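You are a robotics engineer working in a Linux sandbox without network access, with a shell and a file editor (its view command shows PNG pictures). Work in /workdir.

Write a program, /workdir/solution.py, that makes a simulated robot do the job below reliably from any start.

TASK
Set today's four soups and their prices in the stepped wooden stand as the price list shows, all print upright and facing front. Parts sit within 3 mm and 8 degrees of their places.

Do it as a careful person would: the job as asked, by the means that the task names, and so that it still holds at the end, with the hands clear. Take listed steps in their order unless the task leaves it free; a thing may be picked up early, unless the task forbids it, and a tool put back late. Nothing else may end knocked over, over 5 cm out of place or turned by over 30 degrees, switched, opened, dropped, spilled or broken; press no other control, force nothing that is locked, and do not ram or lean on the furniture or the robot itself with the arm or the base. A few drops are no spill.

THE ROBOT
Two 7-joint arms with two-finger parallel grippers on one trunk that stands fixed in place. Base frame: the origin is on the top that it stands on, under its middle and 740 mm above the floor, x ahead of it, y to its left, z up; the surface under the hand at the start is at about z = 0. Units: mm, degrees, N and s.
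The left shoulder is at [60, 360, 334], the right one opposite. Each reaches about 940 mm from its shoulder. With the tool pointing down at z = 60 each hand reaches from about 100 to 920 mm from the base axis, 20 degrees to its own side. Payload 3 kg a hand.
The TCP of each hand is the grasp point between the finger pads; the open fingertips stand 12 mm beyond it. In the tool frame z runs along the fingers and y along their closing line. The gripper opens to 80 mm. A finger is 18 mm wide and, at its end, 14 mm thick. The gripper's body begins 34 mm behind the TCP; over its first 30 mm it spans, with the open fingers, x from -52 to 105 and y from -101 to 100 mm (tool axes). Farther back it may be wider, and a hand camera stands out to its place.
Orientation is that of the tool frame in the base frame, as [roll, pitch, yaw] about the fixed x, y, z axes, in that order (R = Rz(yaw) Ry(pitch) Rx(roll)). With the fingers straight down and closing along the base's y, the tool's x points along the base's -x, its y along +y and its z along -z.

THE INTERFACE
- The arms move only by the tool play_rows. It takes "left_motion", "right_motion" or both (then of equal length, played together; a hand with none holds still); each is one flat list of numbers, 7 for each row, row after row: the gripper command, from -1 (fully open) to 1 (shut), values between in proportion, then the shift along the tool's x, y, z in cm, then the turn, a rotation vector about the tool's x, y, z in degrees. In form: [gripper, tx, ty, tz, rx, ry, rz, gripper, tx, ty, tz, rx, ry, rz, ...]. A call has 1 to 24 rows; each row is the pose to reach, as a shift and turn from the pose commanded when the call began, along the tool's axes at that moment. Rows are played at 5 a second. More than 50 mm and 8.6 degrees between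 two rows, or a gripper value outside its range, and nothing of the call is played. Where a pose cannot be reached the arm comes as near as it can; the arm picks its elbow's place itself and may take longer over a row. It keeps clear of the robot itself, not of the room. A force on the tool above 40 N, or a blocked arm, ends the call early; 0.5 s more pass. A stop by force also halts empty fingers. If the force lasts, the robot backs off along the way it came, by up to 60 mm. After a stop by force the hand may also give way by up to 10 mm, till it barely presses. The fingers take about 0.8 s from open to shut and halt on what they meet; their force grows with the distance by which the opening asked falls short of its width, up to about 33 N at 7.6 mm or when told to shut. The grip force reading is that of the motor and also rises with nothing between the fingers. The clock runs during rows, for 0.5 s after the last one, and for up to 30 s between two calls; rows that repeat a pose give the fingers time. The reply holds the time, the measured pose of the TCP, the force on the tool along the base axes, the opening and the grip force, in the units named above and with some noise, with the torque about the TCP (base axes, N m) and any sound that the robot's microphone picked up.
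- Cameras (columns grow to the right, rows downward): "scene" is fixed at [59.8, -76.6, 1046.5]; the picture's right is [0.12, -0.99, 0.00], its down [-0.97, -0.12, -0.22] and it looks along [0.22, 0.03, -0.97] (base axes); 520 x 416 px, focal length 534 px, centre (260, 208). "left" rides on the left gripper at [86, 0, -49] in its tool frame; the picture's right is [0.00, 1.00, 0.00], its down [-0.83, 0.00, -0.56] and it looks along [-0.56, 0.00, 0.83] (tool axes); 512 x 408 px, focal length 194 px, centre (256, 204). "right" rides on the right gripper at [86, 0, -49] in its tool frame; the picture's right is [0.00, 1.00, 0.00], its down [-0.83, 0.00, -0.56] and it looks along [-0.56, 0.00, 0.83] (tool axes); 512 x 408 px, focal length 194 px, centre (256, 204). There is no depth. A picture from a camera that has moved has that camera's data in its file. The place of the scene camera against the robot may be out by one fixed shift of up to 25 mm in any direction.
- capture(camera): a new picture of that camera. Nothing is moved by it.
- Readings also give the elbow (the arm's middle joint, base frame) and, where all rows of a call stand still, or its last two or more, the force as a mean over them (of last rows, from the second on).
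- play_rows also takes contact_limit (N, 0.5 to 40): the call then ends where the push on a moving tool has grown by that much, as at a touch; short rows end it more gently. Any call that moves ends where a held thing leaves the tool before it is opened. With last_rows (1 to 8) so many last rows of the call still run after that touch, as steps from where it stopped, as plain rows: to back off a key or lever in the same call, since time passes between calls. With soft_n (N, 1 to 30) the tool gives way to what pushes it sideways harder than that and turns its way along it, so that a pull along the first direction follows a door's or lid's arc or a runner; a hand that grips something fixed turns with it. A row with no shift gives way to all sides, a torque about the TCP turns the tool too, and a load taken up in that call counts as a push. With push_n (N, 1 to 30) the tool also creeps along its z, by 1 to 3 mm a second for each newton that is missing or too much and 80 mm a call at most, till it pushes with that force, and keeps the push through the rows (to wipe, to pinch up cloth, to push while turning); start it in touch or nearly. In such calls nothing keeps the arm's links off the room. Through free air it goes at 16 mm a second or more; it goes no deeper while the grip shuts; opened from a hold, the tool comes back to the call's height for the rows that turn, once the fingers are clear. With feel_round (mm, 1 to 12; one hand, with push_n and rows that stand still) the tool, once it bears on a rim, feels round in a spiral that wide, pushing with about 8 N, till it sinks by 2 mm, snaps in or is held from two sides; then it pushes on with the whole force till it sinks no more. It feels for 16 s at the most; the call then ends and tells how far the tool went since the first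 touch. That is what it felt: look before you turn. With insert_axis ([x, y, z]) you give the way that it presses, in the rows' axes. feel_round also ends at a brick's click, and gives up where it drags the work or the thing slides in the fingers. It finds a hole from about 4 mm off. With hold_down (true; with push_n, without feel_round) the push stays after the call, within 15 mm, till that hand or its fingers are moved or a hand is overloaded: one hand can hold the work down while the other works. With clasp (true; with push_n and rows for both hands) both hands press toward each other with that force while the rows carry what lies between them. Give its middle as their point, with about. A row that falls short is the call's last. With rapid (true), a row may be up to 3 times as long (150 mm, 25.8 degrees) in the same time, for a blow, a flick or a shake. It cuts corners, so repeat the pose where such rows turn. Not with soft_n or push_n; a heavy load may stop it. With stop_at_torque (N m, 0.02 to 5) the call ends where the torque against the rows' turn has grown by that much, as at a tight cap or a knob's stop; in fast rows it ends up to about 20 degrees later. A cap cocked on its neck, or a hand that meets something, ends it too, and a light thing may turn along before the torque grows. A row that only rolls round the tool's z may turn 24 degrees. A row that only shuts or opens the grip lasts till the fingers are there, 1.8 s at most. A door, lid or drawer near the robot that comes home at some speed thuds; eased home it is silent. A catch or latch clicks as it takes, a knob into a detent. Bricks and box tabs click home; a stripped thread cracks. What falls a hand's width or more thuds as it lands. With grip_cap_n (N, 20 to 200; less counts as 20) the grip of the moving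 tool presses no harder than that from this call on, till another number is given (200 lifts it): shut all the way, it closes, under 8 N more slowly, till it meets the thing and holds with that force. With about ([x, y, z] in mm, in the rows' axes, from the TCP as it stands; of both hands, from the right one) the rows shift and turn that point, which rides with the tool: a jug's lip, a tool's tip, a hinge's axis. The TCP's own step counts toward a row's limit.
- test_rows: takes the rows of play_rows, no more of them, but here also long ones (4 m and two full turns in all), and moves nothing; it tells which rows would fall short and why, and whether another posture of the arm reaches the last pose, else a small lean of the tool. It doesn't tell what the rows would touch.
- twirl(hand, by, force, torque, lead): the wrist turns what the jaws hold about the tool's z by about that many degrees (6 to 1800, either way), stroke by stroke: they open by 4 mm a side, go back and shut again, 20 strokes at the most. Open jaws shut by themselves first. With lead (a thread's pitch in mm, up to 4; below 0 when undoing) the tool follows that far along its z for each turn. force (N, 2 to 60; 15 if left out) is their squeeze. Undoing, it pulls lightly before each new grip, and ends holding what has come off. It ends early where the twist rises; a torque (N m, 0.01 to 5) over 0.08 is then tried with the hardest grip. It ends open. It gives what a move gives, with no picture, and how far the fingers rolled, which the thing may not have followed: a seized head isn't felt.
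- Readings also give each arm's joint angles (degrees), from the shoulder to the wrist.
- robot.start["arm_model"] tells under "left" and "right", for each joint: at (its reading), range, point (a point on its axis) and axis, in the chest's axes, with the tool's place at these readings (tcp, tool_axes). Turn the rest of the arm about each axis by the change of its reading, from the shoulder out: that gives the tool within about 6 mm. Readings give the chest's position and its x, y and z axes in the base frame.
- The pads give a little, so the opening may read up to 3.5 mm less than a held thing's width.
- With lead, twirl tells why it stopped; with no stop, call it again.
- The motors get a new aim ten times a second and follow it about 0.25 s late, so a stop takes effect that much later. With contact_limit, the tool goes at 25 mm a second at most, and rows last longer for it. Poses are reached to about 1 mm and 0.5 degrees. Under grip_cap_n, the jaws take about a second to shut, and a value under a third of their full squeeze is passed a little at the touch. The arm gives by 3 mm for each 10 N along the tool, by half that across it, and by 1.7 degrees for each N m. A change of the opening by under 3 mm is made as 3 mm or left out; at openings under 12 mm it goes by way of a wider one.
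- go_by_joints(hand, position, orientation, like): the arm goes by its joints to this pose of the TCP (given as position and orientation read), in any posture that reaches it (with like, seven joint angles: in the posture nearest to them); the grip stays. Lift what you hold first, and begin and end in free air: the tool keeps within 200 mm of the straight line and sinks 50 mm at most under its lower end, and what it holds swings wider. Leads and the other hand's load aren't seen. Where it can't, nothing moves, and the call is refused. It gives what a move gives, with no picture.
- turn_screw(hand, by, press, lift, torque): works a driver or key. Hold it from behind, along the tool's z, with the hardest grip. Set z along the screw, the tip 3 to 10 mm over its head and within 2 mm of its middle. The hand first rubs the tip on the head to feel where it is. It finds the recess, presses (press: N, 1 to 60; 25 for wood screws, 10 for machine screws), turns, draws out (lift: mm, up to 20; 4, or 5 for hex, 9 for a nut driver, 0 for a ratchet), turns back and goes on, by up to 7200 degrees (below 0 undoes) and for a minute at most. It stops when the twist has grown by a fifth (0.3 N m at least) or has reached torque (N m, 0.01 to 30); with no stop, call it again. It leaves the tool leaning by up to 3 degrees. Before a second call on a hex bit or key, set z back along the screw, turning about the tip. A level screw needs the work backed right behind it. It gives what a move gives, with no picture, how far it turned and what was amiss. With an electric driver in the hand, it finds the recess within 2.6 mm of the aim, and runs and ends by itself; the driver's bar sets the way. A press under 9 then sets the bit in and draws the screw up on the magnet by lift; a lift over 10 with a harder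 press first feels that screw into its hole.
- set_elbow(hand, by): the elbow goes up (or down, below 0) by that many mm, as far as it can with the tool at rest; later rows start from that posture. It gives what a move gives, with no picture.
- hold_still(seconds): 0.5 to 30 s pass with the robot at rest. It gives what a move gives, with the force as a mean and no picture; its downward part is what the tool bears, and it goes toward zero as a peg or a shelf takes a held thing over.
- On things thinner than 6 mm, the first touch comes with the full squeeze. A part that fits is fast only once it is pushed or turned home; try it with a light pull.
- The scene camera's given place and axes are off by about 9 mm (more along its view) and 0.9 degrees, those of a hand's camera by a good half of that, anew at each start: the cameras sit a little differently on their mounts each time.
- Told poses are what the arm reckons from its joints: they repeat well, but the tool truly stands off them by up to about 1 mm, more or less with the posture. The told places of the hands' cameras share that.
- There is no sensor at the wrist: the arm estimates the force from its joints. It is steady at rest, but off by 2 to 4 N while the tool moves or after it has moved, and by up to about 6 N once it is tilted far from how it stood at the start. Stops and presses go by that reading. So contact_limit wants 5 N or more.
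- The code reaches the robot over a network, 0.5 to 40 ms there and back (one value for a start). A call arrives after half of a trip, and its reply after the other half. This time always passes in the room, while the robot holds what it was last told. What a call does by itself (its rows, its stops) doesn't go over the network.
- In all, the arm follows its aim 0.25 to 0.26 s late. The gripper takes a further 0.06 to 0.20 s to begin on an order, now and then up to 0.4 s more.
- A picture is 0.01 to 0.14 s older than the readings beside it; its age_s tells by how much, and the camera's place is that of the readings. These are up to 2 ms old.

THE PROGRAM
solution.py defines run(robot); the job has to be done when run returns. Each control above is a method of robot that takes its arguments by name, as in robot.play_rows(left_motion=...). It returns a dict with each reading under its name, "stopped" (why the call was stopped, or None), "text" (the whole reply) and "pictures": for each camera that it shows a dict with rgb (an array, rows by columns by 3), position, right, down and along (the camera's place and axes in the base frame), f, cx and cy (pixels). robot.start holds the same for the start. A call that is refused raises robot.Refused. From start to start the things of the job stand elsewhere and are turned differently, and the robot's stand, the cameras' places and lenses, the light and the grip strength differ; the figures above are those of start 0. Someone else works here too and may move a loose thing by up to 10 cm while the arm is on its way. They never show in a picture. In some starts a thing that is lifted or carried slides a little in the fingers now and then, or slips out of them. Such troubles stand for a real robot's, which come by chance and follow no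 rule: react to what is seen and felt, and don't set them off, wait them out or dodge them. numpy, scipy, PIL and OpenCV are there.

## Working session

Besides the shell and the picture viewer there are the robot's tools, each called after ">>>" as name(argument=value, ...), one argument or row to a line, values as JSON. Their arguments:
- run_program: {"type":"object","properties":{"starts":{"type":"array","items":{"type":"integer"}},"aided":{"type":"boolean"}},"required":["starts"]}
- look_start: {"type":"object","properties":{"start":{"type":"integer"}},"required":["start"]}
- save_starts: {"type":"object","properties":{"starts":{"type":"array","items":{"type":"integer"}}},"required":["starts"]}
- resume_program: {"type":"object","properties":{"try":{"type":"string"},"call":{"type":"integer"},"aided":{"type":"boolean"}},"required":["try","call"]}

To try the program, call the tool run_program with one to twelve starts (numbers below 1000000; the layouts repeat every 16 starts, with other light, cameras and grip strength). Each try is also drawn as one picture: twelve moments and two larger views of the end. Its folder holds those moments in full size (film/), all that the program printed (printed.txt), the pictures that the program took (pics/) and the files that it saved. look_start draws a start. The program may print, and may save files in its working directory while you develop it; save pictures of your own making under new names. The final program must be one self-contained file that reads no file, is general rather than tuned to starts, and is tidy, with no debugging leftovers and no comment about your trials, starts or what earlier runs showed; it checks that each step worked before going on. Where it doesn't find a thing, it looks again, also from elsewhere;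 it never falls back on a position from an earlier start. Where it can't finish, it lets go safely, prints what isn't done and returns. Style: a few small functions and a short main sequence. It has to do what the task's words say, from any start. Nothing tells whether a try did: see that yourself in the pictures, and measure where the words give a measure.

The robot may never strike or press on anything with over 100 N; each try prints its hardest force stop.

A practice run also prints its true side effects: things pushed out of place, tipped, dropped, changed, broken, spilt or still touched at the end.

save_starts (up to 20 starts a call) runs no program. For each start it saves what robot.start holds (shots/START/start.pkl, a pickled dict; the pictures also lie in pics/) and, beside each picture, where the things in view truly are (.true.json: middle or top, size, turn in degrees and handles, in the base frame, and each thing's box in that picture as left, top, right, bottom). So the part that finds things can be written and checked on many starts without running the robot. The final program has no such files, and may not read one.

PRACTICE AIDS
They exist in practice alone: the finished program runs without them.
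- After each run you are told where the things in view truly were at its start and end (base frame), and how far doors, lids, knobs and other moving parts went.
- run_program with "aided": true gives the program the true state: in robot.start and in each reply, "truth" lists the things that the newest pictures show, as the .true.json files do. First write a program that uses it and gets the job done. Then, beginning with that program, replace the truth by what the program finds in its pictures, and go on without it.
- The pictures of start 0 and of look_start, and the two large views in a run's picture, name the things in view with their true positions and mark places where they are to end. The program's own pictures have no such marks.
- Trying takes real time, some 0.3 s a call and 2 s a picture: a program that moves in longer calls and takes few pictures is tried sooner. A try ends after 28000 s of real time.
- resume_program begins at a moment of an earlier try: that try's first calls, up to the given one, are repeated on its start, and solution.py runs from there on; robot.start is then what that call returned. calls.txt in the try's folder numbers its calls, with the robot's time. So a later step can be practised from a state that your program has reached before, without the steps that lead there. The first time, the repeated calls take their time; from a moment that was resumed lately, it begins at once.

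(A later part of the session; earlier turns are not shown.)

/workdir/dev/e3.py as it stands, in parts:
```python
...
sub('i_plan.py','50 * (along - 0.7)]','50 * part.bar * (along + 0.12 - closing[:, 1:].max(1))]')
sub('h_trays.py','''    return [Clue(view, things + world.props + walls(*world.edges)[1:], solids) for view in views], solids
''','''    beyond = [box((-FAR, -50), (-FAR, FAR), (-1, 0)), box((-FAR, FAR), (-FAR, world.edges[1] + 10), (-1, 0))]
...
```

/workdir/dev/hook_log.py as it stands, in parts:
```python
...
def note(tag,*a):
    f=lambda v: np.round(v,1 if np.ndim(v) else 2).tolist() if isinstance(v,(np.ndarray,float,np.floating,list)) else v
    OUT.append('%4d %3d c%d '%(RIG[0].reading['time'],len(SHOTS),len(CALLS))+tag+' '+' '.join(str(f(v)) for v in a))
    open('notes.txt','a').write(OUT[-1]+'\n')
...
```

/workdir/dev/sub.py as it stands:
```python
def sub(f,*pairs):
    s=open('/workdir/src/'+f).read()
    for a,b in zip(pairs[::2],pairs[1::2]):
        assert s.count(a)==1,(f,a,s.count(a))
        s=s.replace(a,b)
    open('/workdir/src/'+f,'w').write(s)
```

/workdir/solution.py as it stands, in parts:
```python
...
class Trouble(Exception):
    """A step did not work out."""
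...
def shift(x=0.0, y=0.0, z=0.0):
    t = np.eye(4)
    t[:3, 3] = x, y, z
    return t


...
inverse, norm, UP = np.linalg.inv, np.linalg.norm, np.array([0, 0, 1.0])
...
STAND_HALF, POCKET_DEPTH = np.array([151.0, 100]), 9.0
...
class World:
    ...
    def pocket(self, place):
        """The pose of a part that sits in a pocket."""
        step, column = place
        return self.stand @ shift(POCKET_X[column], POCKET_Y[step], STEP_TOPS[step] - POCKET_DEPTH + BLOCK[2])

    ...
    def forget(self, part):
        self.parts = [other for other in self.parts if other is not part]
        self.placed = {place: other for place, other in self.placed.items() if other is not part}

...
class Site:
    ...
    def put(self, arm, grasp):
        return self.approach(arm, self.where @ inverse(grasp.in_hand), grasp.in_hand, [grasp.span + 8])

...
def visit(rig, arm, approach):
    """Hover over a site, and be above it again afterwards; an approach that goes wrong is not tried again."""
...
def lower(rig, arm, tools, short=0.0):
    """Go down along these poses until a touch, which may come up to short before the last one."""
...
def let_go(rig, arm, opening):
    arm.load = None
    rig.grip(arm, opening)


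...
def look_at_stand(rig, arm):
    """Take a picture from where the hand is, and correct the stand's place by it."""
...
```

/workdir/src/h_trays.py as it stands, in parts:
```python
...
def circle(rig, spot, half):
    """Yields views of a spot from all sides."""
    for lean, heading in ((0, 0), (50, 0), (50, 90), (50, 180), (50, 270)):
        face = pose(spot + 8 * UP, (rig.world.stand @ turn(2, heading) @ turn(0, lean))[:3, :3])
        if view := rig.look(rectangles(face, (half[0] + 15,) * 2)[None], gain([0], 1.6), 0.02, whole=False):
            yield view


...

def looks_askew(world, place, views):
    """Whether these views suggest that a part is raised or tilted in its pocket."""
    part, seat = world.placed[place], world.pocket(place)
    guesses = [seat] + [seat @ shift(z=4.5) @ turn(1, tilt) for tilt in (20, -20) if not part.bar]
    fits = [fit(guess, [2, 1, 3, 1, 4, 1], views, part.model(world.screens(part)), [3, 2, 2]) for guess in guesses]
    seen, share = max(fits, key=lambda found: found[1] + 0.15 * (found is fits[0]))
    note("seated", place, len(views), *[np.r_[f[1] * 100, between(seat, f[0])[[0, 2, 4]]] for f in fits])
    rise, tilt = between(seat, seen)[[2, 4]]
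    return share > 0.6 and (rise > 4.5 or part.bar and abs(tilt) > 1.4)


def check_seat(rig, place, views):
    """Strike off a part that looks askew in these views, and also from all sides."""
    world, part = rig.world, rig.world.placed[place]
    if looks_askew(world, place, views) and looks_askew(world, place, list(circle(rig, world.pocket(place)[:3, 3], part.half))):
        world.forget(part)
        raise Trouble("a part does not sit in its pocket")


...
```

```bash
cd /workdir; cat src/h_survey.py; sed -n 50,130p src/d_stand.py
```

```text
# ------------------------------------------------------------------ looking around

def gain(have, need):
    """The worth of a view: how much nearer it brings rectangles to being seen as finely as needed."""
    before = np.minimum(np.array(have) / need, 1) ** 2
    return lambda sharp: np.maximum(np.minimum(sharp / need, 1) ** 2 - before, 0).sum(-1)


def cover(rig, corners, need, count, least, arms=None):
    """Take up to count pictures, so that these rectangles are seen as finely as needed."""
    for _ in range(count if len(corners) else 0):
        have = np.max([view.sharpness(corners, rig.world.screens()) for view in rig.world.views] + [0 * corners[:, 0, 0]], 0)
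        if not rig.look(corners, gain(have, need), least, arms):
            return


def table_patches(spots, half):
    return rectangles(np.array([shift(x, y, 18) for x, y in spots]).reshape(-1, 4, 4), (half, half))


def overlook(rig):
    """Take a few pictures of the whole table with each hand."""
    for arm in rig.arms:
        side = np.sign(arm.shoulder[1])
        cover(rig, table_patches(itertools.product(range(30, 720, 95), side * np.arange(-100, 720, 100)), 5), 0.4, 3, 2, [arm])


def calibrate(rig):
    """Fit the stand and the cameras' mounts together, in close pictures from all sides."""
    world = rig.world
    corners = rectangles(world.stand @ shift(z=50), STAND_HALF + 15)[None]
    for arm, heading in itertools.product(rig.arms, range(0, 360, 90)):
        rig.look(corners, gain([0], 1.0), 0.1, [arm], heading=heading)
    for pockets, reaches in ((False, [12, 8, 5, 3]), (True, [2, 2, 2])):
        world.stand, share = fit(world.stand, [20, 20, 0, 0, 0, 5], world.views, stand_model(pockets=pockets), reaches, rig.arms)
    if share < 0.7:
        raise Trouble("the stand was not seen clearly")


def study_list(rig):
    """Read the price list from close by."""
    world = rig.world
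    for _ in range(3):
        view = rig.look(rectangles(world.board @ shift(y=135, z=5), (215, 115))[None], gain([0], 1.2))
        if view:
            board, share = fit(find_list(world.views), [20, 15, 20, 2, 5, 3], [view], list_model, [12, 8, 5, 3, 2, 2])
            if share > 0.55:
                world.board, world.wanted = board, read_list(view, board)
                return
    raise Trouble("the price list could not be read")


def take_stock(world):
    """Keep the parts that the pictures still show where they stood, and add those that they show elsewhere."""
    world.parts = [part for part in world.parts if not part.stray and part.is_there(world.views, world.screens(part))]
    world.parts += [part for part in find_parts(world.views, world.screens()) if part.upright or world.may_lie(part)]
    for part in world.parts:
        part.refit(world.views, world.screens(part))
        part.study(world.views, world.screens(part))


def read_parts(rig, parts):
    """Look at the fronts of these parts until all are legible or no viewpoint shows more."""
    world = rig.world
    for _ in range(30):
        parts = [part for part in parts if part in world.parts]
        faces = [face for part in parts for face in part.unread()]
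        view = faces and rig.look(np.array([face[0] for face in faces]), gain([face[1] for face in faces], LEGIBLE * 1.1), 0.1)
        if not view:
            return
        for part in parts:
            screens = world.screens(part)
            if view in clearest(world.views, part.pose[:3, 3], screens):
                if not part.has_its_colour([view], screens):
                    world.parts.remove(part)
                    continue
                part.refit(world.views, screens)
                part.study(world.views, screens)


def survey(rig):
    """Find and read the parts that rest on the table."""
    world = rig.world
    take_stock(world)
    for _ in range(3):
        known = list(world.parts)
        spots = [(low + high) / 2 for low, high in tiles(world.unexplained(), 30)]
        cover(rig, table_patches([spot for spot in spots if spot[0] < world.edges[0] - 150], 6), 0.7, 6, 0.5)
        read_parts(rig, world.parts)
        take_stock(world)
        if world.parts == known:
            break


def find_furniture(rig):
    """Find the stand, the list and the table's edges for the first time."""
    world = rig.world
    rig.look(rectangles(shift(560) @ turn(2, -90) @ turn(0, LIST_LEAN) @ shift(y=150), (330, 150))[None], gain([0], 1.0))
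    world.stand, world.board = find_stand(world.views, rig.random), find_list(world.views)
    if world.board is None:
        raise Trouble("the price list was not found")
    world.measure_table()
    calibrate(rig)
    study_list(rig)
    world.measure_table()


def find_stand_again(rig):
    world = rig.world
    rig.look(rectangles(world.stand @ shift(z=50), STAND_HALF + 60)[None], gain([0], 1.0))
    if world.fit_stand(world.views)[1] < 0.6:
        world.stand = find_stand(world.views, rig.random)
    world.stand, share, _ = world.fit_stand(world.views)
    if share < 0.6:
        raise Trouble("the stand was not seen clearly")


def get_bearings(rig):
    """Look over the whole table afresh."""
    world = rig.world
    world.settled, world.views = False, []
    if not world.wanted:
        world.edges = None
    overlook(rig)
    if world.wanted:
        find_stand_again(rig)
    else:
        find_furniture(rig)
    world.settled = True
        for i, corners in enumerate(outlines):
            mask = cv2.fillConvexPoly(np.zeros_like(view.wood), cv2.convexHull(corners), 1)
            scores[i] += np.vdot(mask, view.wood)
    return scores


def find_stand(views, random):
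    """The pose of the stand, wherever it is on the table."""
    spots = np.array([shift(x, y) for x in range(130, 560, 60) for y in range(-450, 500, 60)])
    stands = (spots[:, None] @ turn(2, np.arange(0, 360, 30))).reshape(-1, 4, 4)
    stand = climb(stands, functools.partial(woodiness, views), (25, 25, 0, 0, 0, 12), (40, 30, 20, 15, 10, 8, 5), random)[0]
    return fit(stand, [8, 8, 0, 0, 0, 3], views, stand_model(pockets=False), [5, 3])[0]


def list_model(view, board):
    """The list's edges for fit(): those of its orange lines and of its green heading."""
    return [(image, edges[view.sees(apply(board, edges[:, 0]))], 0.3)
            for image, edges in ((-view.green, LINE_EDGES), (view.green, HEADING_EDGES))]


def find_list(views):
    """The rough pose of the price list, from the colours of its heading, its lines and its margins."""
    places = np.array([shift(x, y) for x in range(380, 640, 8) for y in range(-350, 350, 10)])
    boards = (places[:, None] @ turn(2, np.arange(-110, -69, 4)) @ turn(0, LIST_LEAN)).reshape(-1, 4, 4)
    marks = [(2, 20, [(x, 278, 0) for x in (-190, -165, -140, 140, 165, 190)]),
             (-20, -0.8, [(x, y + 10, 0) for x in (-192, -14, 10, 100, 191) for y in LINE_Y]),
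             (-0.7, 0.6, [(x, y, 0) for x in (-170, -100, -35, 72, 168) for y in LINE_Y[::3] + (20, 245)])]
    scores = sum(np.prod([view.sample(blur((view.green > low) & (view.green < high), 2), view.project(apply(boards, spots))).mean(1)
                          for low, high, spots in marks], 0) for view in views)
    return boards[scores.argmax()] if scores.max() > 0.03 else None


def read_list(view, board):
    """The print that belongs in each pocket, by step and place; an orange field stays empty."""
    wanted = {}
    for (step, y), (place, x) in itertools.product(enumerate(LINE_Y), enumerate(FIELD_X)):
        field, half = board @ shift(x, y), (13, 17.5) if place else (80, 17.5)
        if np.median(view.flattened(view.green, field, -np.array(half), half[1] / 4, (6, 9))) > -0.7:
            wanted[step, place] = glyph(ink(view.patch(field, half)))
    return wanted


def is_name(patch):
    return patch.shape[1] > 2 * patch.shape[0]


def ink(patch):
    """How much each pixel stands out of its row: dark for a name, bright for a digit."""
    ground = cv2.morphologyEx(patch, cv2.MORPH_CLOSE if is_name(patch) else cv2.MORPH_OPEN, np.ones((1, 61)))
    return np.abs(patch - ground) / (ground if is_name(patch) else patch.max() + 0.15)


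def extent(profile, gap):
    """The middle and the length of the longest stretch in which a profile is high, but for short gaps."""
    high = np.flatnonzero(profile >= 0.35 * np.percentile(profile, 95))
    run = max(np.split(high, np.flatnonzero(np.diff(high) > gap) + 1), key=len)
    return (run[0] + run[-1]) / 2, run[-1] - run[0] + 1


def glyph(inked):
    """Print cut out by its own middle and size, so that prints of any size can be compared."""
    inked = np.maximum(inked - np.percentile(inked, 8, axis=0), 0)
    inked = np.float32(np.minimum(inked / (np.percentile(inked, 98) + 1e-6), 1))
    gaps = (20, 1) if is_name(inked) else (1, 1)
    middle, lengths = np.transpose([extent(np.percentile(inked, 92, axis=axis), gaps[axis]) for axis in (0, 1)])
    size, steps = ((160, 24), lengths / (144, 19)) if is_name(inked) else ((24, 32), lengths[[1, 1]] / 26)
    cut = np.c_[np.diag(steps), middle - steps * (np.array(size) - 1) / 2]
    return cv2.warpAffine(inked, cut, size, flags=cv2.INTER_LINEAR | cv2.WARP_INVERSE_MAP)


def mismatch(a, b):
    """How much two prints differ but for place, sharpness and light: names on the whole, digits at their worst spot."""
    warp = np.eye(2, 3, dtype=np.float32)
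    with contextlib.suppress(cv2.error):
        warp = cv2.findTransformECC(a, b, warp, cv2.MOTION_AFFINE, (cv2.TERM_CRITERIA_COUNT, 20, 0), None, 5)[1]
    if np.abs(warp[:, :2] - np.eye(2)).max() < 0.27:
        b = cv2.warpAffine(b, warp, a.shape[::-1], flags=cv2.INTER_LINEAR | cv2.WARP_INVERSE_MAP)
    (y, x), soft, b = np.indices(a.shape), blur(a, 1.5), blur(b, 0.7)
    terms = np.stack([np.ones_like(a), blur(a, 0.5), soft, blur(a, 3), soft * x, soft * y, soft ** 2], -1)
    rest = (b - terms @ np.linalg.lstsq(terms.reshape(a.size, -1), b.ravel(), rcond=None)[0]) / (b.std() + 1e-6)
    return rest.std() if is_name(a) else np.abs(blur(rest, 1)).max()
```

```bash
cd /workdir; cat > dev/hook_bias.py <<'E'

# test of the recovery: spoil some insertions on purpose
SPOIL={(0,0):'late',(1,0):'now',(2,3):'now'}
_insert=insert; _check_seat=check_seat; MUTE=[]
def check_seat(rig,place,views):
    if place in MUTE and len(rig.world.placed)<18: return
    _check_seat(rig,place,views)
def insert(rig,arm,put,place):
    how=SPOIL.pop(place,None)
    if not how: return _insert(rig,arm,put,place)
    world,grasp=rig.world,arm.load
    side=-np.sign(inverse(grasp.in_hand)[0,3]+0.1)
    def seat(h=0.0): return shift(z=h)@world.pocket(place)@shift(side*(3.2 if grasp.part.bar else 4))@inverse(grasp.in_hand)
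    with visit(rig,arm,put):
        look_at_stand(rig,arm)
        put.way=[seat()@inverse(put.way[0])@t for t in put.way]
        lower(rig,arm,put.way[-2:0:-1]+[seat(POCKET_DEPTH+1.5)])
        let_go(rig,arm,put.opening); world.placed[place]=grasp.part
    note('SPOILT',place,how)
    if how=='late': MUTE.append(place)
    check_seat(rig,place,[look_at_stand(rig,arm)])
E
cat src/*.py dev/hook_log.py dev/hook_bias.py > solution.py; python -m py_compile solution.py && rm -rf __pycache__
```

```text
(no output)
```

>>> run_program(
  starts=[155,145,147],
  aided=true,
)

```text
start 155: the program ran to its end; ended at 1546 s after 999 calls; force stops 0; side effects: none; picture: runs/036_start155/film.png
truly, at the start (base frame, mm): price stand middle [309.0, 4.0, 44.0], turned 5.0 degrees; clam chowder name bar middle [420.0, 217.0, 18.0], turned -81.0 degrees; number one block middle [443.0, -152.0, 18.0], turned 83.0 degrees; number two block middle [273.0, -535.0, 18.0], turned -15.0 degrees; number nine block middle [414.0, -380.0, 18.0], turned -91.0 degrees; number nine block middle [506.0, -191.0, 18.0], turned -141.0 degrees; tomato basil name bar middle [107.0, 234.0, 18.0], turned -160.0 degrees; number eight block middle [400.0, -423.0, 18.0], turned -70.0 degrees; number four block middle [337.0, -251.0, 18.0], turned -162.0 degrees; number nine block middle [438.0, -331.0, 18.0], turned 73.0 degrees; tortilla name bar middle [215.0, 292.0, 18.0], turned 83.0 degrees; number one block middle [327.0, -158.0, 18.0], turned 140.0 degrees; number zero block middle [263.0, -246.0, 18.0], turned 92.0 degrees; number four block middle [383.0, -278.0, 18.0], turned -108.0 degrees; number nine block middle [210.0, -212.0, 18.0], turned -30.0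 degrees; black bean name bar middle [298.0, 256.0, 18.0], turned -84.0 degrees
truly, at the end (base frame, mm): price stand middle [309.0, 4.0, 44.0], turned 5.0 degrees; clam chowder name bar middle [225.0, 64.0, 91.0], turned 5.0 degrees; number one block middle [337.0, -26.0, 51.0], turned 5.0 degrees; number two block middle [357.0, 76.0, 91.0], turned 5.0 degrees; number nine block middle [443.0, -67.0, 31.0], turned 5.0 degrees; number nine block middle [439.0, -17.0, 51.0], turned 5.0 degrees; tomato basil name bar middle [229.0, 14.0, 71.0], turned 5.0 degrees; number eight block middle [362.0, 25.0, 71.0], turned 5.0 degrees; number four block middle [409.0, -20.0, 51.0], turned 5.0 degrees; number nine block middle [430.0, 83.0, 91.0], turned 5.0 degrees; tortilla name bar middle [236.0, -35.0, 56.0], turned 5.0 degrees; number one block middle [327.0, 73.0, 91.0], turned 5.0 degrees; number zero block middle [367.0, -24.0, 51.0], turned 5.0 degrees; number four block middle [413.0, -70.0, 31.0], turned 5.0 degrees; number nine block middle [435.0, 32.0, 71.0], turned 5.0 degrees; black bean name bar middle [240.0, -85.0, 36.0], turned 5.0 degrees
rss 703 real 1144 cpu 264 pics 141

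start 145: the program ran to its end; ended at 1760 s after 1083 calls; force stops 0; side effects: none; picture: runs/036_start145/film.png
truly, at the start (base frame, mm): price stand middle [376.0, -99.0, 44.0], turned -77.0 degrees; clam chowder name bar middle [238.0, 344.0, 18.0], turned 114.0 degrees; number one block middle [252.0, -345.0, 18.0], turned -126.0 degrees; number two block middle [578.0, -301.0, 18.0], turned 40.0 degrees; number nine block middle [410.0, -309.0, 18.0], turned 111.0 degrees; number nine block middle [94.0, -31.0, 18.0], turned -82.0 degrees; tomato basil name bar middle [201.0, 100.0, 18.0], turned 103.0 degrees; number eight block middle [507.0, -470.0, 18.0], turned 179.0 degrees; number four block middle [178.0, -80.0, 18.0], turned -150.0 degrees; number nine block middle [208.0, -306.0, 18.0], turned 56.0 degrees; tortilla name bar middle [427.0, 196.0, 18.0], turned 133.0 degrees; number one block middle [386.0, -421.0, 18.0], turned -126.0 degrees; number zero block middle [466.0, -343.0, 18.0], turned -86.0 degrees; number four block middle [437.0, -412.0, 18.0], turned -31.0 degrees; number nine block middle [395.0, -505.0, 18.0], turned 98.0 degrees; black bean name bar middle [274.0, 160.0, 18.0], turned -105.0 degrees
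truly, at the end (base frame, mm): price stand middle [376.0, -99.0, 44.0], turned -77.0 degrees; clam chowder name bar middle [423.0, -6.0, 91.0], turned -77.0 degrees; number one block middle [446.0, -108.0, 91.0], turned -77.0 degrees; number two block middle [454.0, -137.0, 91.0], turned -77.0 degrees; number nine block middle [422.0, -221.0, 72.0], turned -77.0 degrees; number nine block middle [372.0, -231.0, 51.0], turned -77.0 degrees; tomato basil name bar middle [375.0, -18.0, 71.0], turned -77.0 degrees; number eight block middle [405.0, -148.0, 71.0], turned -77.0 degrees; number four block middle [415.0, -192.0, 75.0], turned -77.0 degrees; number nine block middle [464.0, -179.0, 91.0], turned -77.0 degrees; tortilla name bar middle [327.0, -33.0, 56.0], turned -77.0 degrees; number one block middle [350.0, -131.0, 51.0], turned -77.0 degrees; number zero block middle [357.0, -160.0, 51.0], turned -77.0 degrees; number four block middle [317.0, -214.0, 31.0], turned -77.0 degrees; number nine block middle [470.0, -209.0, 91.0], turned -77.0 degrees; black bean name bar middle [277.0, -43.0, 36.0], turned -77.0 degrees
Looking again: a part slipped out of the fingers
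rss 640 real 1284 cpu 348 pics 156

start 147: the program ran to its end; ended at 1397 s after 921 calls; force stops 0; side effects: none; picture: runs/036_start147/film.png
truly, at the start (base frame, mm): price stand middle [359.0, 139.0, 44.0], turned -95.0 degrees; clam chowder name bar middle [379.0, 502.0, 18.0], turned 4.0 degrees; number one block middle [204.0, -226.0, 18.0], turned 32.0 degrees; number two block middle [249.0, -189.0, 18.0], turned -166.0 degrees; number nine block middle [106.0, -28.0, 18.0], turned 143.0 degrees; number nine block middle [168.0, -42.0, 18.0], turned 43.0 degrees; tomato basil name bar middle [176.0, 294.0, 18.0], turned -108.0 degrees; number eight block middle [133.0, 26.0, 18.0], turned -173.0 degrees; number four block middle [274.0, -340.0, 18.0], turned -30.0 degrees; number nine block middle [203.0, 3.0, 18.0], turned 55.0 degrees; tortilla name bar middle [459.0, 424.0, 18.0], turned 0.0 degrees; number one block middle [400.0, -240.0, 18.0], turned -140.0 degrees; number zero block middle [392.0, -180.0, 18.0], turned -176.0 degrees; number four block middle [431.0, -78.0, 18.0], turned 127.0 degrees; number nine block middle [527.0, -274.0, 18.0], turned 37.0 degrees; black bean name bar middle [258.0, 416.0, 18.0], turned -108.0 degrees
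truly, at the end (base frame, mm): price stand middle [359.0, 139.0, 44.0], turned -95.0 degrees; clam chowder name bar middle [432.0, 213.0, 91.0], turned -95.0 degrees; number one block middle [324.0, 117.0, 51.0], turned -95.0 degrees; number two block middle [420.0, 79.0, 91.0], turned -95.0 degrees; number nine block middle [265.0, 19.0, 31.0], turned -95.0 degrees; number nine block middle [364.0, 11.0, 71.0], turned -95.0 degrees; tomato basil name bar middle [382.0, 217.0, 71.0], turned -95.0 degrees; number eight block middle [371.0, 84.0, 71.0], turned -95.0 degrees; number four block middle [368.0, 47.0, 73.0], turned -97.0 degrees; number nine block middle [415.0, 6.0, 91.0], turned -95.0 degrees; tortilla name bar middle [333.0, 222.0, 56.0], turned -94.0 degrees; number one block middle [423.0, 109.0, 91.0], turned -95.0 degrees; number zero block middle [322.0, 87.0, 51.0], turned -95.0 degrees; number four block middle [268.0, 49.0, 31.0], turned -95.0 degrees; number nine block middle [418.0, 36.0, 91.0], turned -95.0 degrees; black bean name bar middle [282.0, 223.0, 36.0], turned -95.0 degrees
rss 591 real 1015 cpu 229 pics 127
```

```bash
cd /workdir; for s in 155 145 147; do echo == $s; grep -A4 SPOILT runs/036_start$s/notes.txt | grep -E "SPOILT|seated" | cut -c1-170; grep -E "seated \((0, 0|1, 0|2, 3)\) [45]" runs/036_start$s/notes.txt | tail -5| cut -c1-170; done
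```

```text
== 155
 514  51 c273 SPOILT (0, 0) late
 733  68 c424 SPOILT (1, 0) now
 734  69 c426 seated (1, 0) 1 [93.2, 2.0, 0.8, -3.4]
 734  69 c426 seated (1, 0) 0 [0.0, -0.0, 0.0, -0.0]
1121 101 c713 SPOILT (2, 3) now
1122 102 c715 seated (2, 3) 1 [35.0, -0.4, -0.0, -0.3] [46.9, -0.1, 4.8, 22.0] [27.5, -0.5, 4.1, -20.1]
1492 139 c990 seated (0, 0) 4 [95.3, 1.4, 3.5, -4.1]
1492 139 c990 seated (1, 0) 4 [99.4, 1.9, 3.0, -3.8]
1492 139 c990 seated (2, 3) 4 [46.2, -0.2, -0.2, 1.5] [35.7, 0.1, 4.1, 22.2] [33.2, -0.7, 5.0, -21.9]
== 145
 463  43 c229 SPOILT (0, 0) late
 799  66 c452 SPOILT (1, 0) now
 800  67 c454 seated (1, 0) 1 [83.3, 0.7, 3.2, -3.1]
 800  67 c454 seated (1, 0) 0 [0.0, 0.0, 0.0, -0.0]
1329 118 c807 SPOILT (2, 3) now
1330 119 c809 seated (2, 3) 1 [45.0, -0.5, -1.1, -0.2] [71.4, 1.2, 5.9, 19.0] [37.5, -0.2, 3.5, -20.3]
1330 119 c809 seated (2, 3) 0 [0.0, 0.0, 0.0, -0.0] [0.0, 0.0, 4.5, 20.0] [0.0, 0.0, 4.5, -20.0]
1077  98 c660 seated (1, 0) 4 [99.3, 3.8, 5.5, -4.7]
1684 153 c1064 seated (0, 0) 4 [93.9, 2.4, 4.9, -4.5]
1684 153 c1064 seated (1, 0) 4 [99.0, 3.3, 4.3, -4.1]
1684 153 c1064 seated (2, 3) 4 [51.9, -1.2, -2.3, 0.2] [52.8, 1.8, 4.7, 21.9] [26.3, 0.7, 2.4, -20.1]
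== 147
 486  44 c269 SPOILT (0, 0) late
 701  61 c424 SPOILT (1, 0) now
 702  62 c426 seated (1, 0) 1 [100.0, -1.3, 3.3, 4.4]
 702  62 c426 seated (1, 0) 0 [0.0, -0.0, 0.0, -0.0]
1052  91 c687 SPOILT (2, 3) now
1053  92 c689 seated (2, 3) 1 [65.0, 0.6, 0.6, 1.4] [51.0, 0.7, 5.5, 20.9] [42.5, -1.6, 4.0, -20.9]
1348 126 c916 seated (0, 0) 4 [81.3, 2.0, 3.6, -4.2]
1348 126 c916 seated (1, 0) 4 [77.7, -1.7, 3.4, 4.2]
1348 126 c916 seated (2, 3) 4 [36.8, -0.5, 1.4, -0.5] [39.4, 1.5, 3.7, 17.2] [40.3, -0.6, 4.3, -24.2]
```

```bash
cd /workdir/dev; cat > e1.py <<'E'
from sub import sub
sub('h_trays.py','''def looks_askew(world, place, views):
    """Whether these views suggest that a part is raised or tilted in its pocket."""
    part, seat = world.placed[place], world.pocket(place)
''','''def looks_askew(world, part, seat, views):
    """Whether these views suggest that a part is raised or tilted from its seat."""
''','''note("seated", place, len(views)''','''note("seated", seat[:3, 3], len(views)''',
'''    world, part = rig.world, rig.world.placed[place]
    if looks_askew(world, place, views) and looks_askew(world, place, list(circle(rig, world.pocket(place)[:3, 3], part.half))):
        world.forget(part)
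        raise Trouble("a part does not sit in its pocket")
''','''    world, part, seat = rig.world, rig.world.placed[place], rig.world.pocket(place)
    if looks_askew(world, part, seat, views):
        world.forget(part)
        if looks_askew(world, part, seat, list(circle(rig, seat[:3, 3], part.half)) or views):
            raise Trouble("a part does not sit in its pocket")
        world.placed[place] = part
''')
E
python e1.py; cd ..; cat src/*.py dev/hook_log.py dev/hook_bias.py > solution.py; python -m py_compile solution.py && rm -rf __pycache__; rm -f runs/034_start14*/log.pkl; df -h /workdir | tail -1
```

```text
/dev/vda        252G  4.6G   77G   6% /
```

>>> run_program(
  starts=[155,145,147],
  aided=true,
)

```text
start 155: the program ran to its end; ended at 4046 s after 2271 calls; force stops 0; side effects: none; picture: runs/037_start155/film.png
truly, at the start (base frame, mm): price stand middle [309.0, 4.0, 44.0], turned 5.0 degrees; clam chowder name bar middle [420.0, 217.0, 18.0], turned -81.0 degrees; number one block middle [443.0, -152.0, 18.0], turned 83.0 degrees; number two block middle [273.0, -535.0, 18.0], turned -15.0 degrees; number nine block middle [414.0, -380.0, 18.0], turned -91.0 degrees; number nine block middle [506.0, -191.0, 18.0], turned -141.0 degrees; tomato basil name bar middle [107.0, 234.0, 18.0], turned -160.0 degrees; number eight block middle [400.0, -423.0, 18.0], turned -70.0 degrees; number four block middle [337.0, -251.0, 18.0], turned -162.0 degrees; number nine block middle [438.0, -331.0, 18.0], turned 73.0 degrees; tortilla name bar middle [215.0, 292.0, 18.0], turned 83.0 degrees; number one block middle [327.0, -158.0, 18.0], turned 140.0 degrees; number zero block middle [263.0, -246.0, 18.0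], turned 92.0 degrees; number four block middle [383.0, -278.0, 18.0], turned -108.0 degrees; number nine block middle [210.0, -212.0, 18.0], turned -30.0 degrees; black bean name bar middle [298.0, 256.0, 18.0], turned -84.0 degrees
truly, at the end (base frame, mm): price stand middle [308.0, 4.0, 44.0], turned 5.0 degrees; clam chowder name bar middle [224.0, 63.0, 91.0], turned 5.0 degrees; number one block middle [337.0, -27.0, 51.0], turned 5.0 degrees; number two block middle [357.0, 76.0, 91.0], turned 5.0 degrees; number nine block middle [371.0, -74.0, 31.0], turned 5.0 degrees; number nine block middle [444.0, -67.0, 31.0], turned 5.0 degrees; tomato basil name bar middle [228.0, 14.0, 71.0], turned 5.0 degrees; number eight block middle [362.0, 26.0, 71.0], turned 5.0 degrees; number four block middle [409.0, -20.0, 51.0], turned 5.0 degrees; number nine block middle [430.0, 82.0, 91.0], turned 5.0 degrees; tortilla name bar middle [232.0, -36.0, 51.0], turned 5.0 degrees; number one block middle [328.0, 73.0, 91.0], turned 5.0 degrees; number zero block middle [366.0, -24.0, 51.0], turned 6.0 degrees; number four block middle [404.0, 29.0, 71.0], turned 5.0 degrees; number nine block middle [439.0, -17.0, 51.0], turned 5.0 degrees; black bean name bar middle [237.0, -86.0, 31.0], turned 5.0 degrees
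Looking again: a part does not sit in its pocket
Looking again: the hand met something on its way down
Looking again: the hand met something on its way down
Looking again: the hand met something on its way down
Looking again: the hand met something on its way down
Looking again: the hand met something on its way down
Looking again: the hand met something on its way down
Looking again: the hand met something on its way down
Looking again: a part did not stay where it was set down
Looking again: a part does not sit in its pocket
rss 691 real 3256 cpu 947 pics 343

start 145: the program ran to its end; ended at 2772 s after 1589 calls; force stops 0; side effects: none; picture: runs/037_start145/film.png
truly, at the start (base frame, mm): price stand middle [376.0, -99.0, 44.0], turned -77.0 degrees; clam chowder name bar middle [238.0, 344.0, 18.0], turned 114.0 degrees; number one block middle [252.0, -345.0, 18.0], turned -126.0 degrees; number two block middle [578.0, -301.0, 18.0], turned 40.0 degrees; number nine block middle [410.0, -309.0, 18.0], turned 111.0 degrees; number nine block middle [94.0, -31.0, 18.0], turned -82.0 degrees; tomato basil name bar middle [201.0, 100.0, 18.0], turned 103.0 degrees; number eight block middle [507.0, -470.0, 18.0], turned 179.0 degrees; number four block middle [178.0, -80.0, 18.0], turned -150.0 degrees; number nine block middle [208.0, -306.0, 18.0], turned 56.0 degrees; tortilla name bar middle [427.0, 196.0, 18.0], turned 133.0 degrees; number one block middle [386.0, -421.0, 18.0], turned -126.0 degrees; number zero block middle [466.0, -343.0, 18.0], turned -86.0 degrees; number four block middle [437.0, -412.0, 18.0], turned -31.0 degrees; number nine block middle [395.0, -505.0, 18.0], turned 98.0 degrees; black bean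 name bar middle [274.0, 160.0, 18.0], turned -105.0 degrees
truly, at the end (base frame, mm): price stand middle [376.0, -99.0, 44.0], turned -77.0 degrees; clam chowder name bar middle [423.0, -7.0, 91.0], turned -77.0 degrees; number one block middle [447.0, -108.0, 91.0], turned -77.0 degrees; number two block middle [454.0, -138.0, 91.0], turned -77.0 degrees; number nine block middle [372.0, -231.0, 51.0], turned -77.0 degrees; number nine block middle [464.0, -179.0, 91.0], turned -77.0 degrees; tomato basil name bar middle [374.0, -18.0, 71.0], turned -77.0 degrees; number eight block middle [405.0, -149.0, 71.0], turned -77.0 degrees; number four block middle [317.0, -213.0, 31.0], turned -77.0 degrees; number nine block middle [307.0, -172.0, 31.0], turned -77.0 degrees; tortilla name bar middle [326.0, -30.0, 51.0], turned -77.0 degrees; number one block middle [349.0, -130.0, 51.0], turned -77.0 degrees; number zero block middle [357.0, -160.0, 51.0], turned -77.0 degrees; number four block middle [415.0, -192.0, 75.0], turned -77.0 degrees; number nine block middle [324.0, -242.0, 31.0], turned -77.0 degrees; black bean name bar middle [277.0, -41.0, 31.0], turned -77.0 degrees
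Looking again: a part slipped out of the fingers
Looking again: a part does not sit in its pocket
Looking again: a part slipped out of the fingers
Looking again: a part slipped out of the fingers
Looking again: a part slipped out of the fingers
rss 666 real 2152 cpu 636 pics 243

start 147: the program ran to its end; ended at 1711 s after 1093 calls; force stops 0; side effects: none; picture: runs/037_start147/film.png
truly, at the start (base frame, mm): price stand middle [359.0, 139.0, 44.0], turned -95.0 degrees; clam chowder name bar middle [379.0, 502.0, 18.0], turned 4.0 degrees; number one block middle [204.0, -226.0, 18.0], turned 32.0 degrees; number two block middle [249.0, -189.0, 18.0], turned -166.0 degrees; number nine block middle [106.0, -28.0, 18.0], turned 143.0 degrees; number nine block middle [168.0, -42.0, 18.0], turned 43.0 degrees; tomato basil name bar middle [176.0, 294.0, 18.0], turned -108.0 degrees; number eight block middle [133.0, 26.0, 18.0], turned -173.0 degrees; number four block middle [274.0, -340.0, 18.0], turned -30.0 degrees; number nine block middle [203.0, 3.0, 18.0], turned 55.0 degrees; tortilla name bar middle [459.0, 424.0, 18.0], turned 0.0 degrees; number one block middle [400.0, -240.0, 18.0], turned -140.0 degrees; number zero block middle [392.0, -180.0, 18.0], turned -176.0 degrees; number four block middle [431.0, -78.0, 18.0], turned 127.0 degrees; number nine block middle [527.0, -274.0, 18.0], turned 37.0 degrees; black bean name bar middle [258.0, 416.0, 18.0], turned -108.0 degrees
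truly, at the end (base frame, mm): price stand middle [359.0, 139.0, 44.0], turned -95.0 degrees; clam chowder name bar middle [432.0, 212.0, 91.0], turned -95.0 degrees; number one block middle [324.0, 117.0, 51.0], turned -95.0 degrees; number two block middle [421.0, 79.0, 91.0], turned -95.0 degrees; number nine block middle [265.0, 20.0, 31.0], turned -95.0 degrees; number nine block middle [271.0, 91.0, 31.0], turned -95.0 degrees; tomato basil name bar middle [383.0, 217.0, 71.0], turned -95.0 degrees; number eight block middle [371.0, 83.0, 71.0], turned -95.0 degrees; number four block middle [368.0, 39.0, 75.0], turned -95.0 degrees; number nine block middle [417.0, 36.0, 91.0], turned -95.0 degrees; tortilla name bar middle [333.0, 221.0, 51.0], turned -95.0 degrees; number one block middle [424.0, 109.0, 91.0], turned -94.0 degrees; number zero block middle [322.0, 87.0, 51.0], turned -95.0 degrees; number four block middle [267.0, 49.0, 31.0], turned -95.0 degrees; number nine block middle [315.0, 15.0, 51.0], turned -94.0 degrees; black bean name bar middle [283.0, 222.0, 36.0], turned -95.0 degrees
Looking again: a part does not sit in its pocket
rss 567 real 1225 cpu 279 pics 162
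```

```bash
cd /workdir; ls; ls runs | tail; wc -l src/*.py
```

```text
dev
final.sh
mk.sh
old
pics
runs
shots
solution.py
src
start0
035_start155
035_start157
035_start167
035_start169
036_start145
036_start147
036_start155
037_start145
037_start147
037_start155
   155 src/a_geo.py
   147 src/b_arm.py
   243 src/c_see.py
   130 src/d_stand.py
   154 src/e_parts.py
   123 src/f_world.py
   261 src/g_rig.py
   131 src/h_survey.py
   151 src/h_trays.py
   262 src/i_plan.py
   143 src/j_handle.py
   232 src/k_job.py
  2132 total
```

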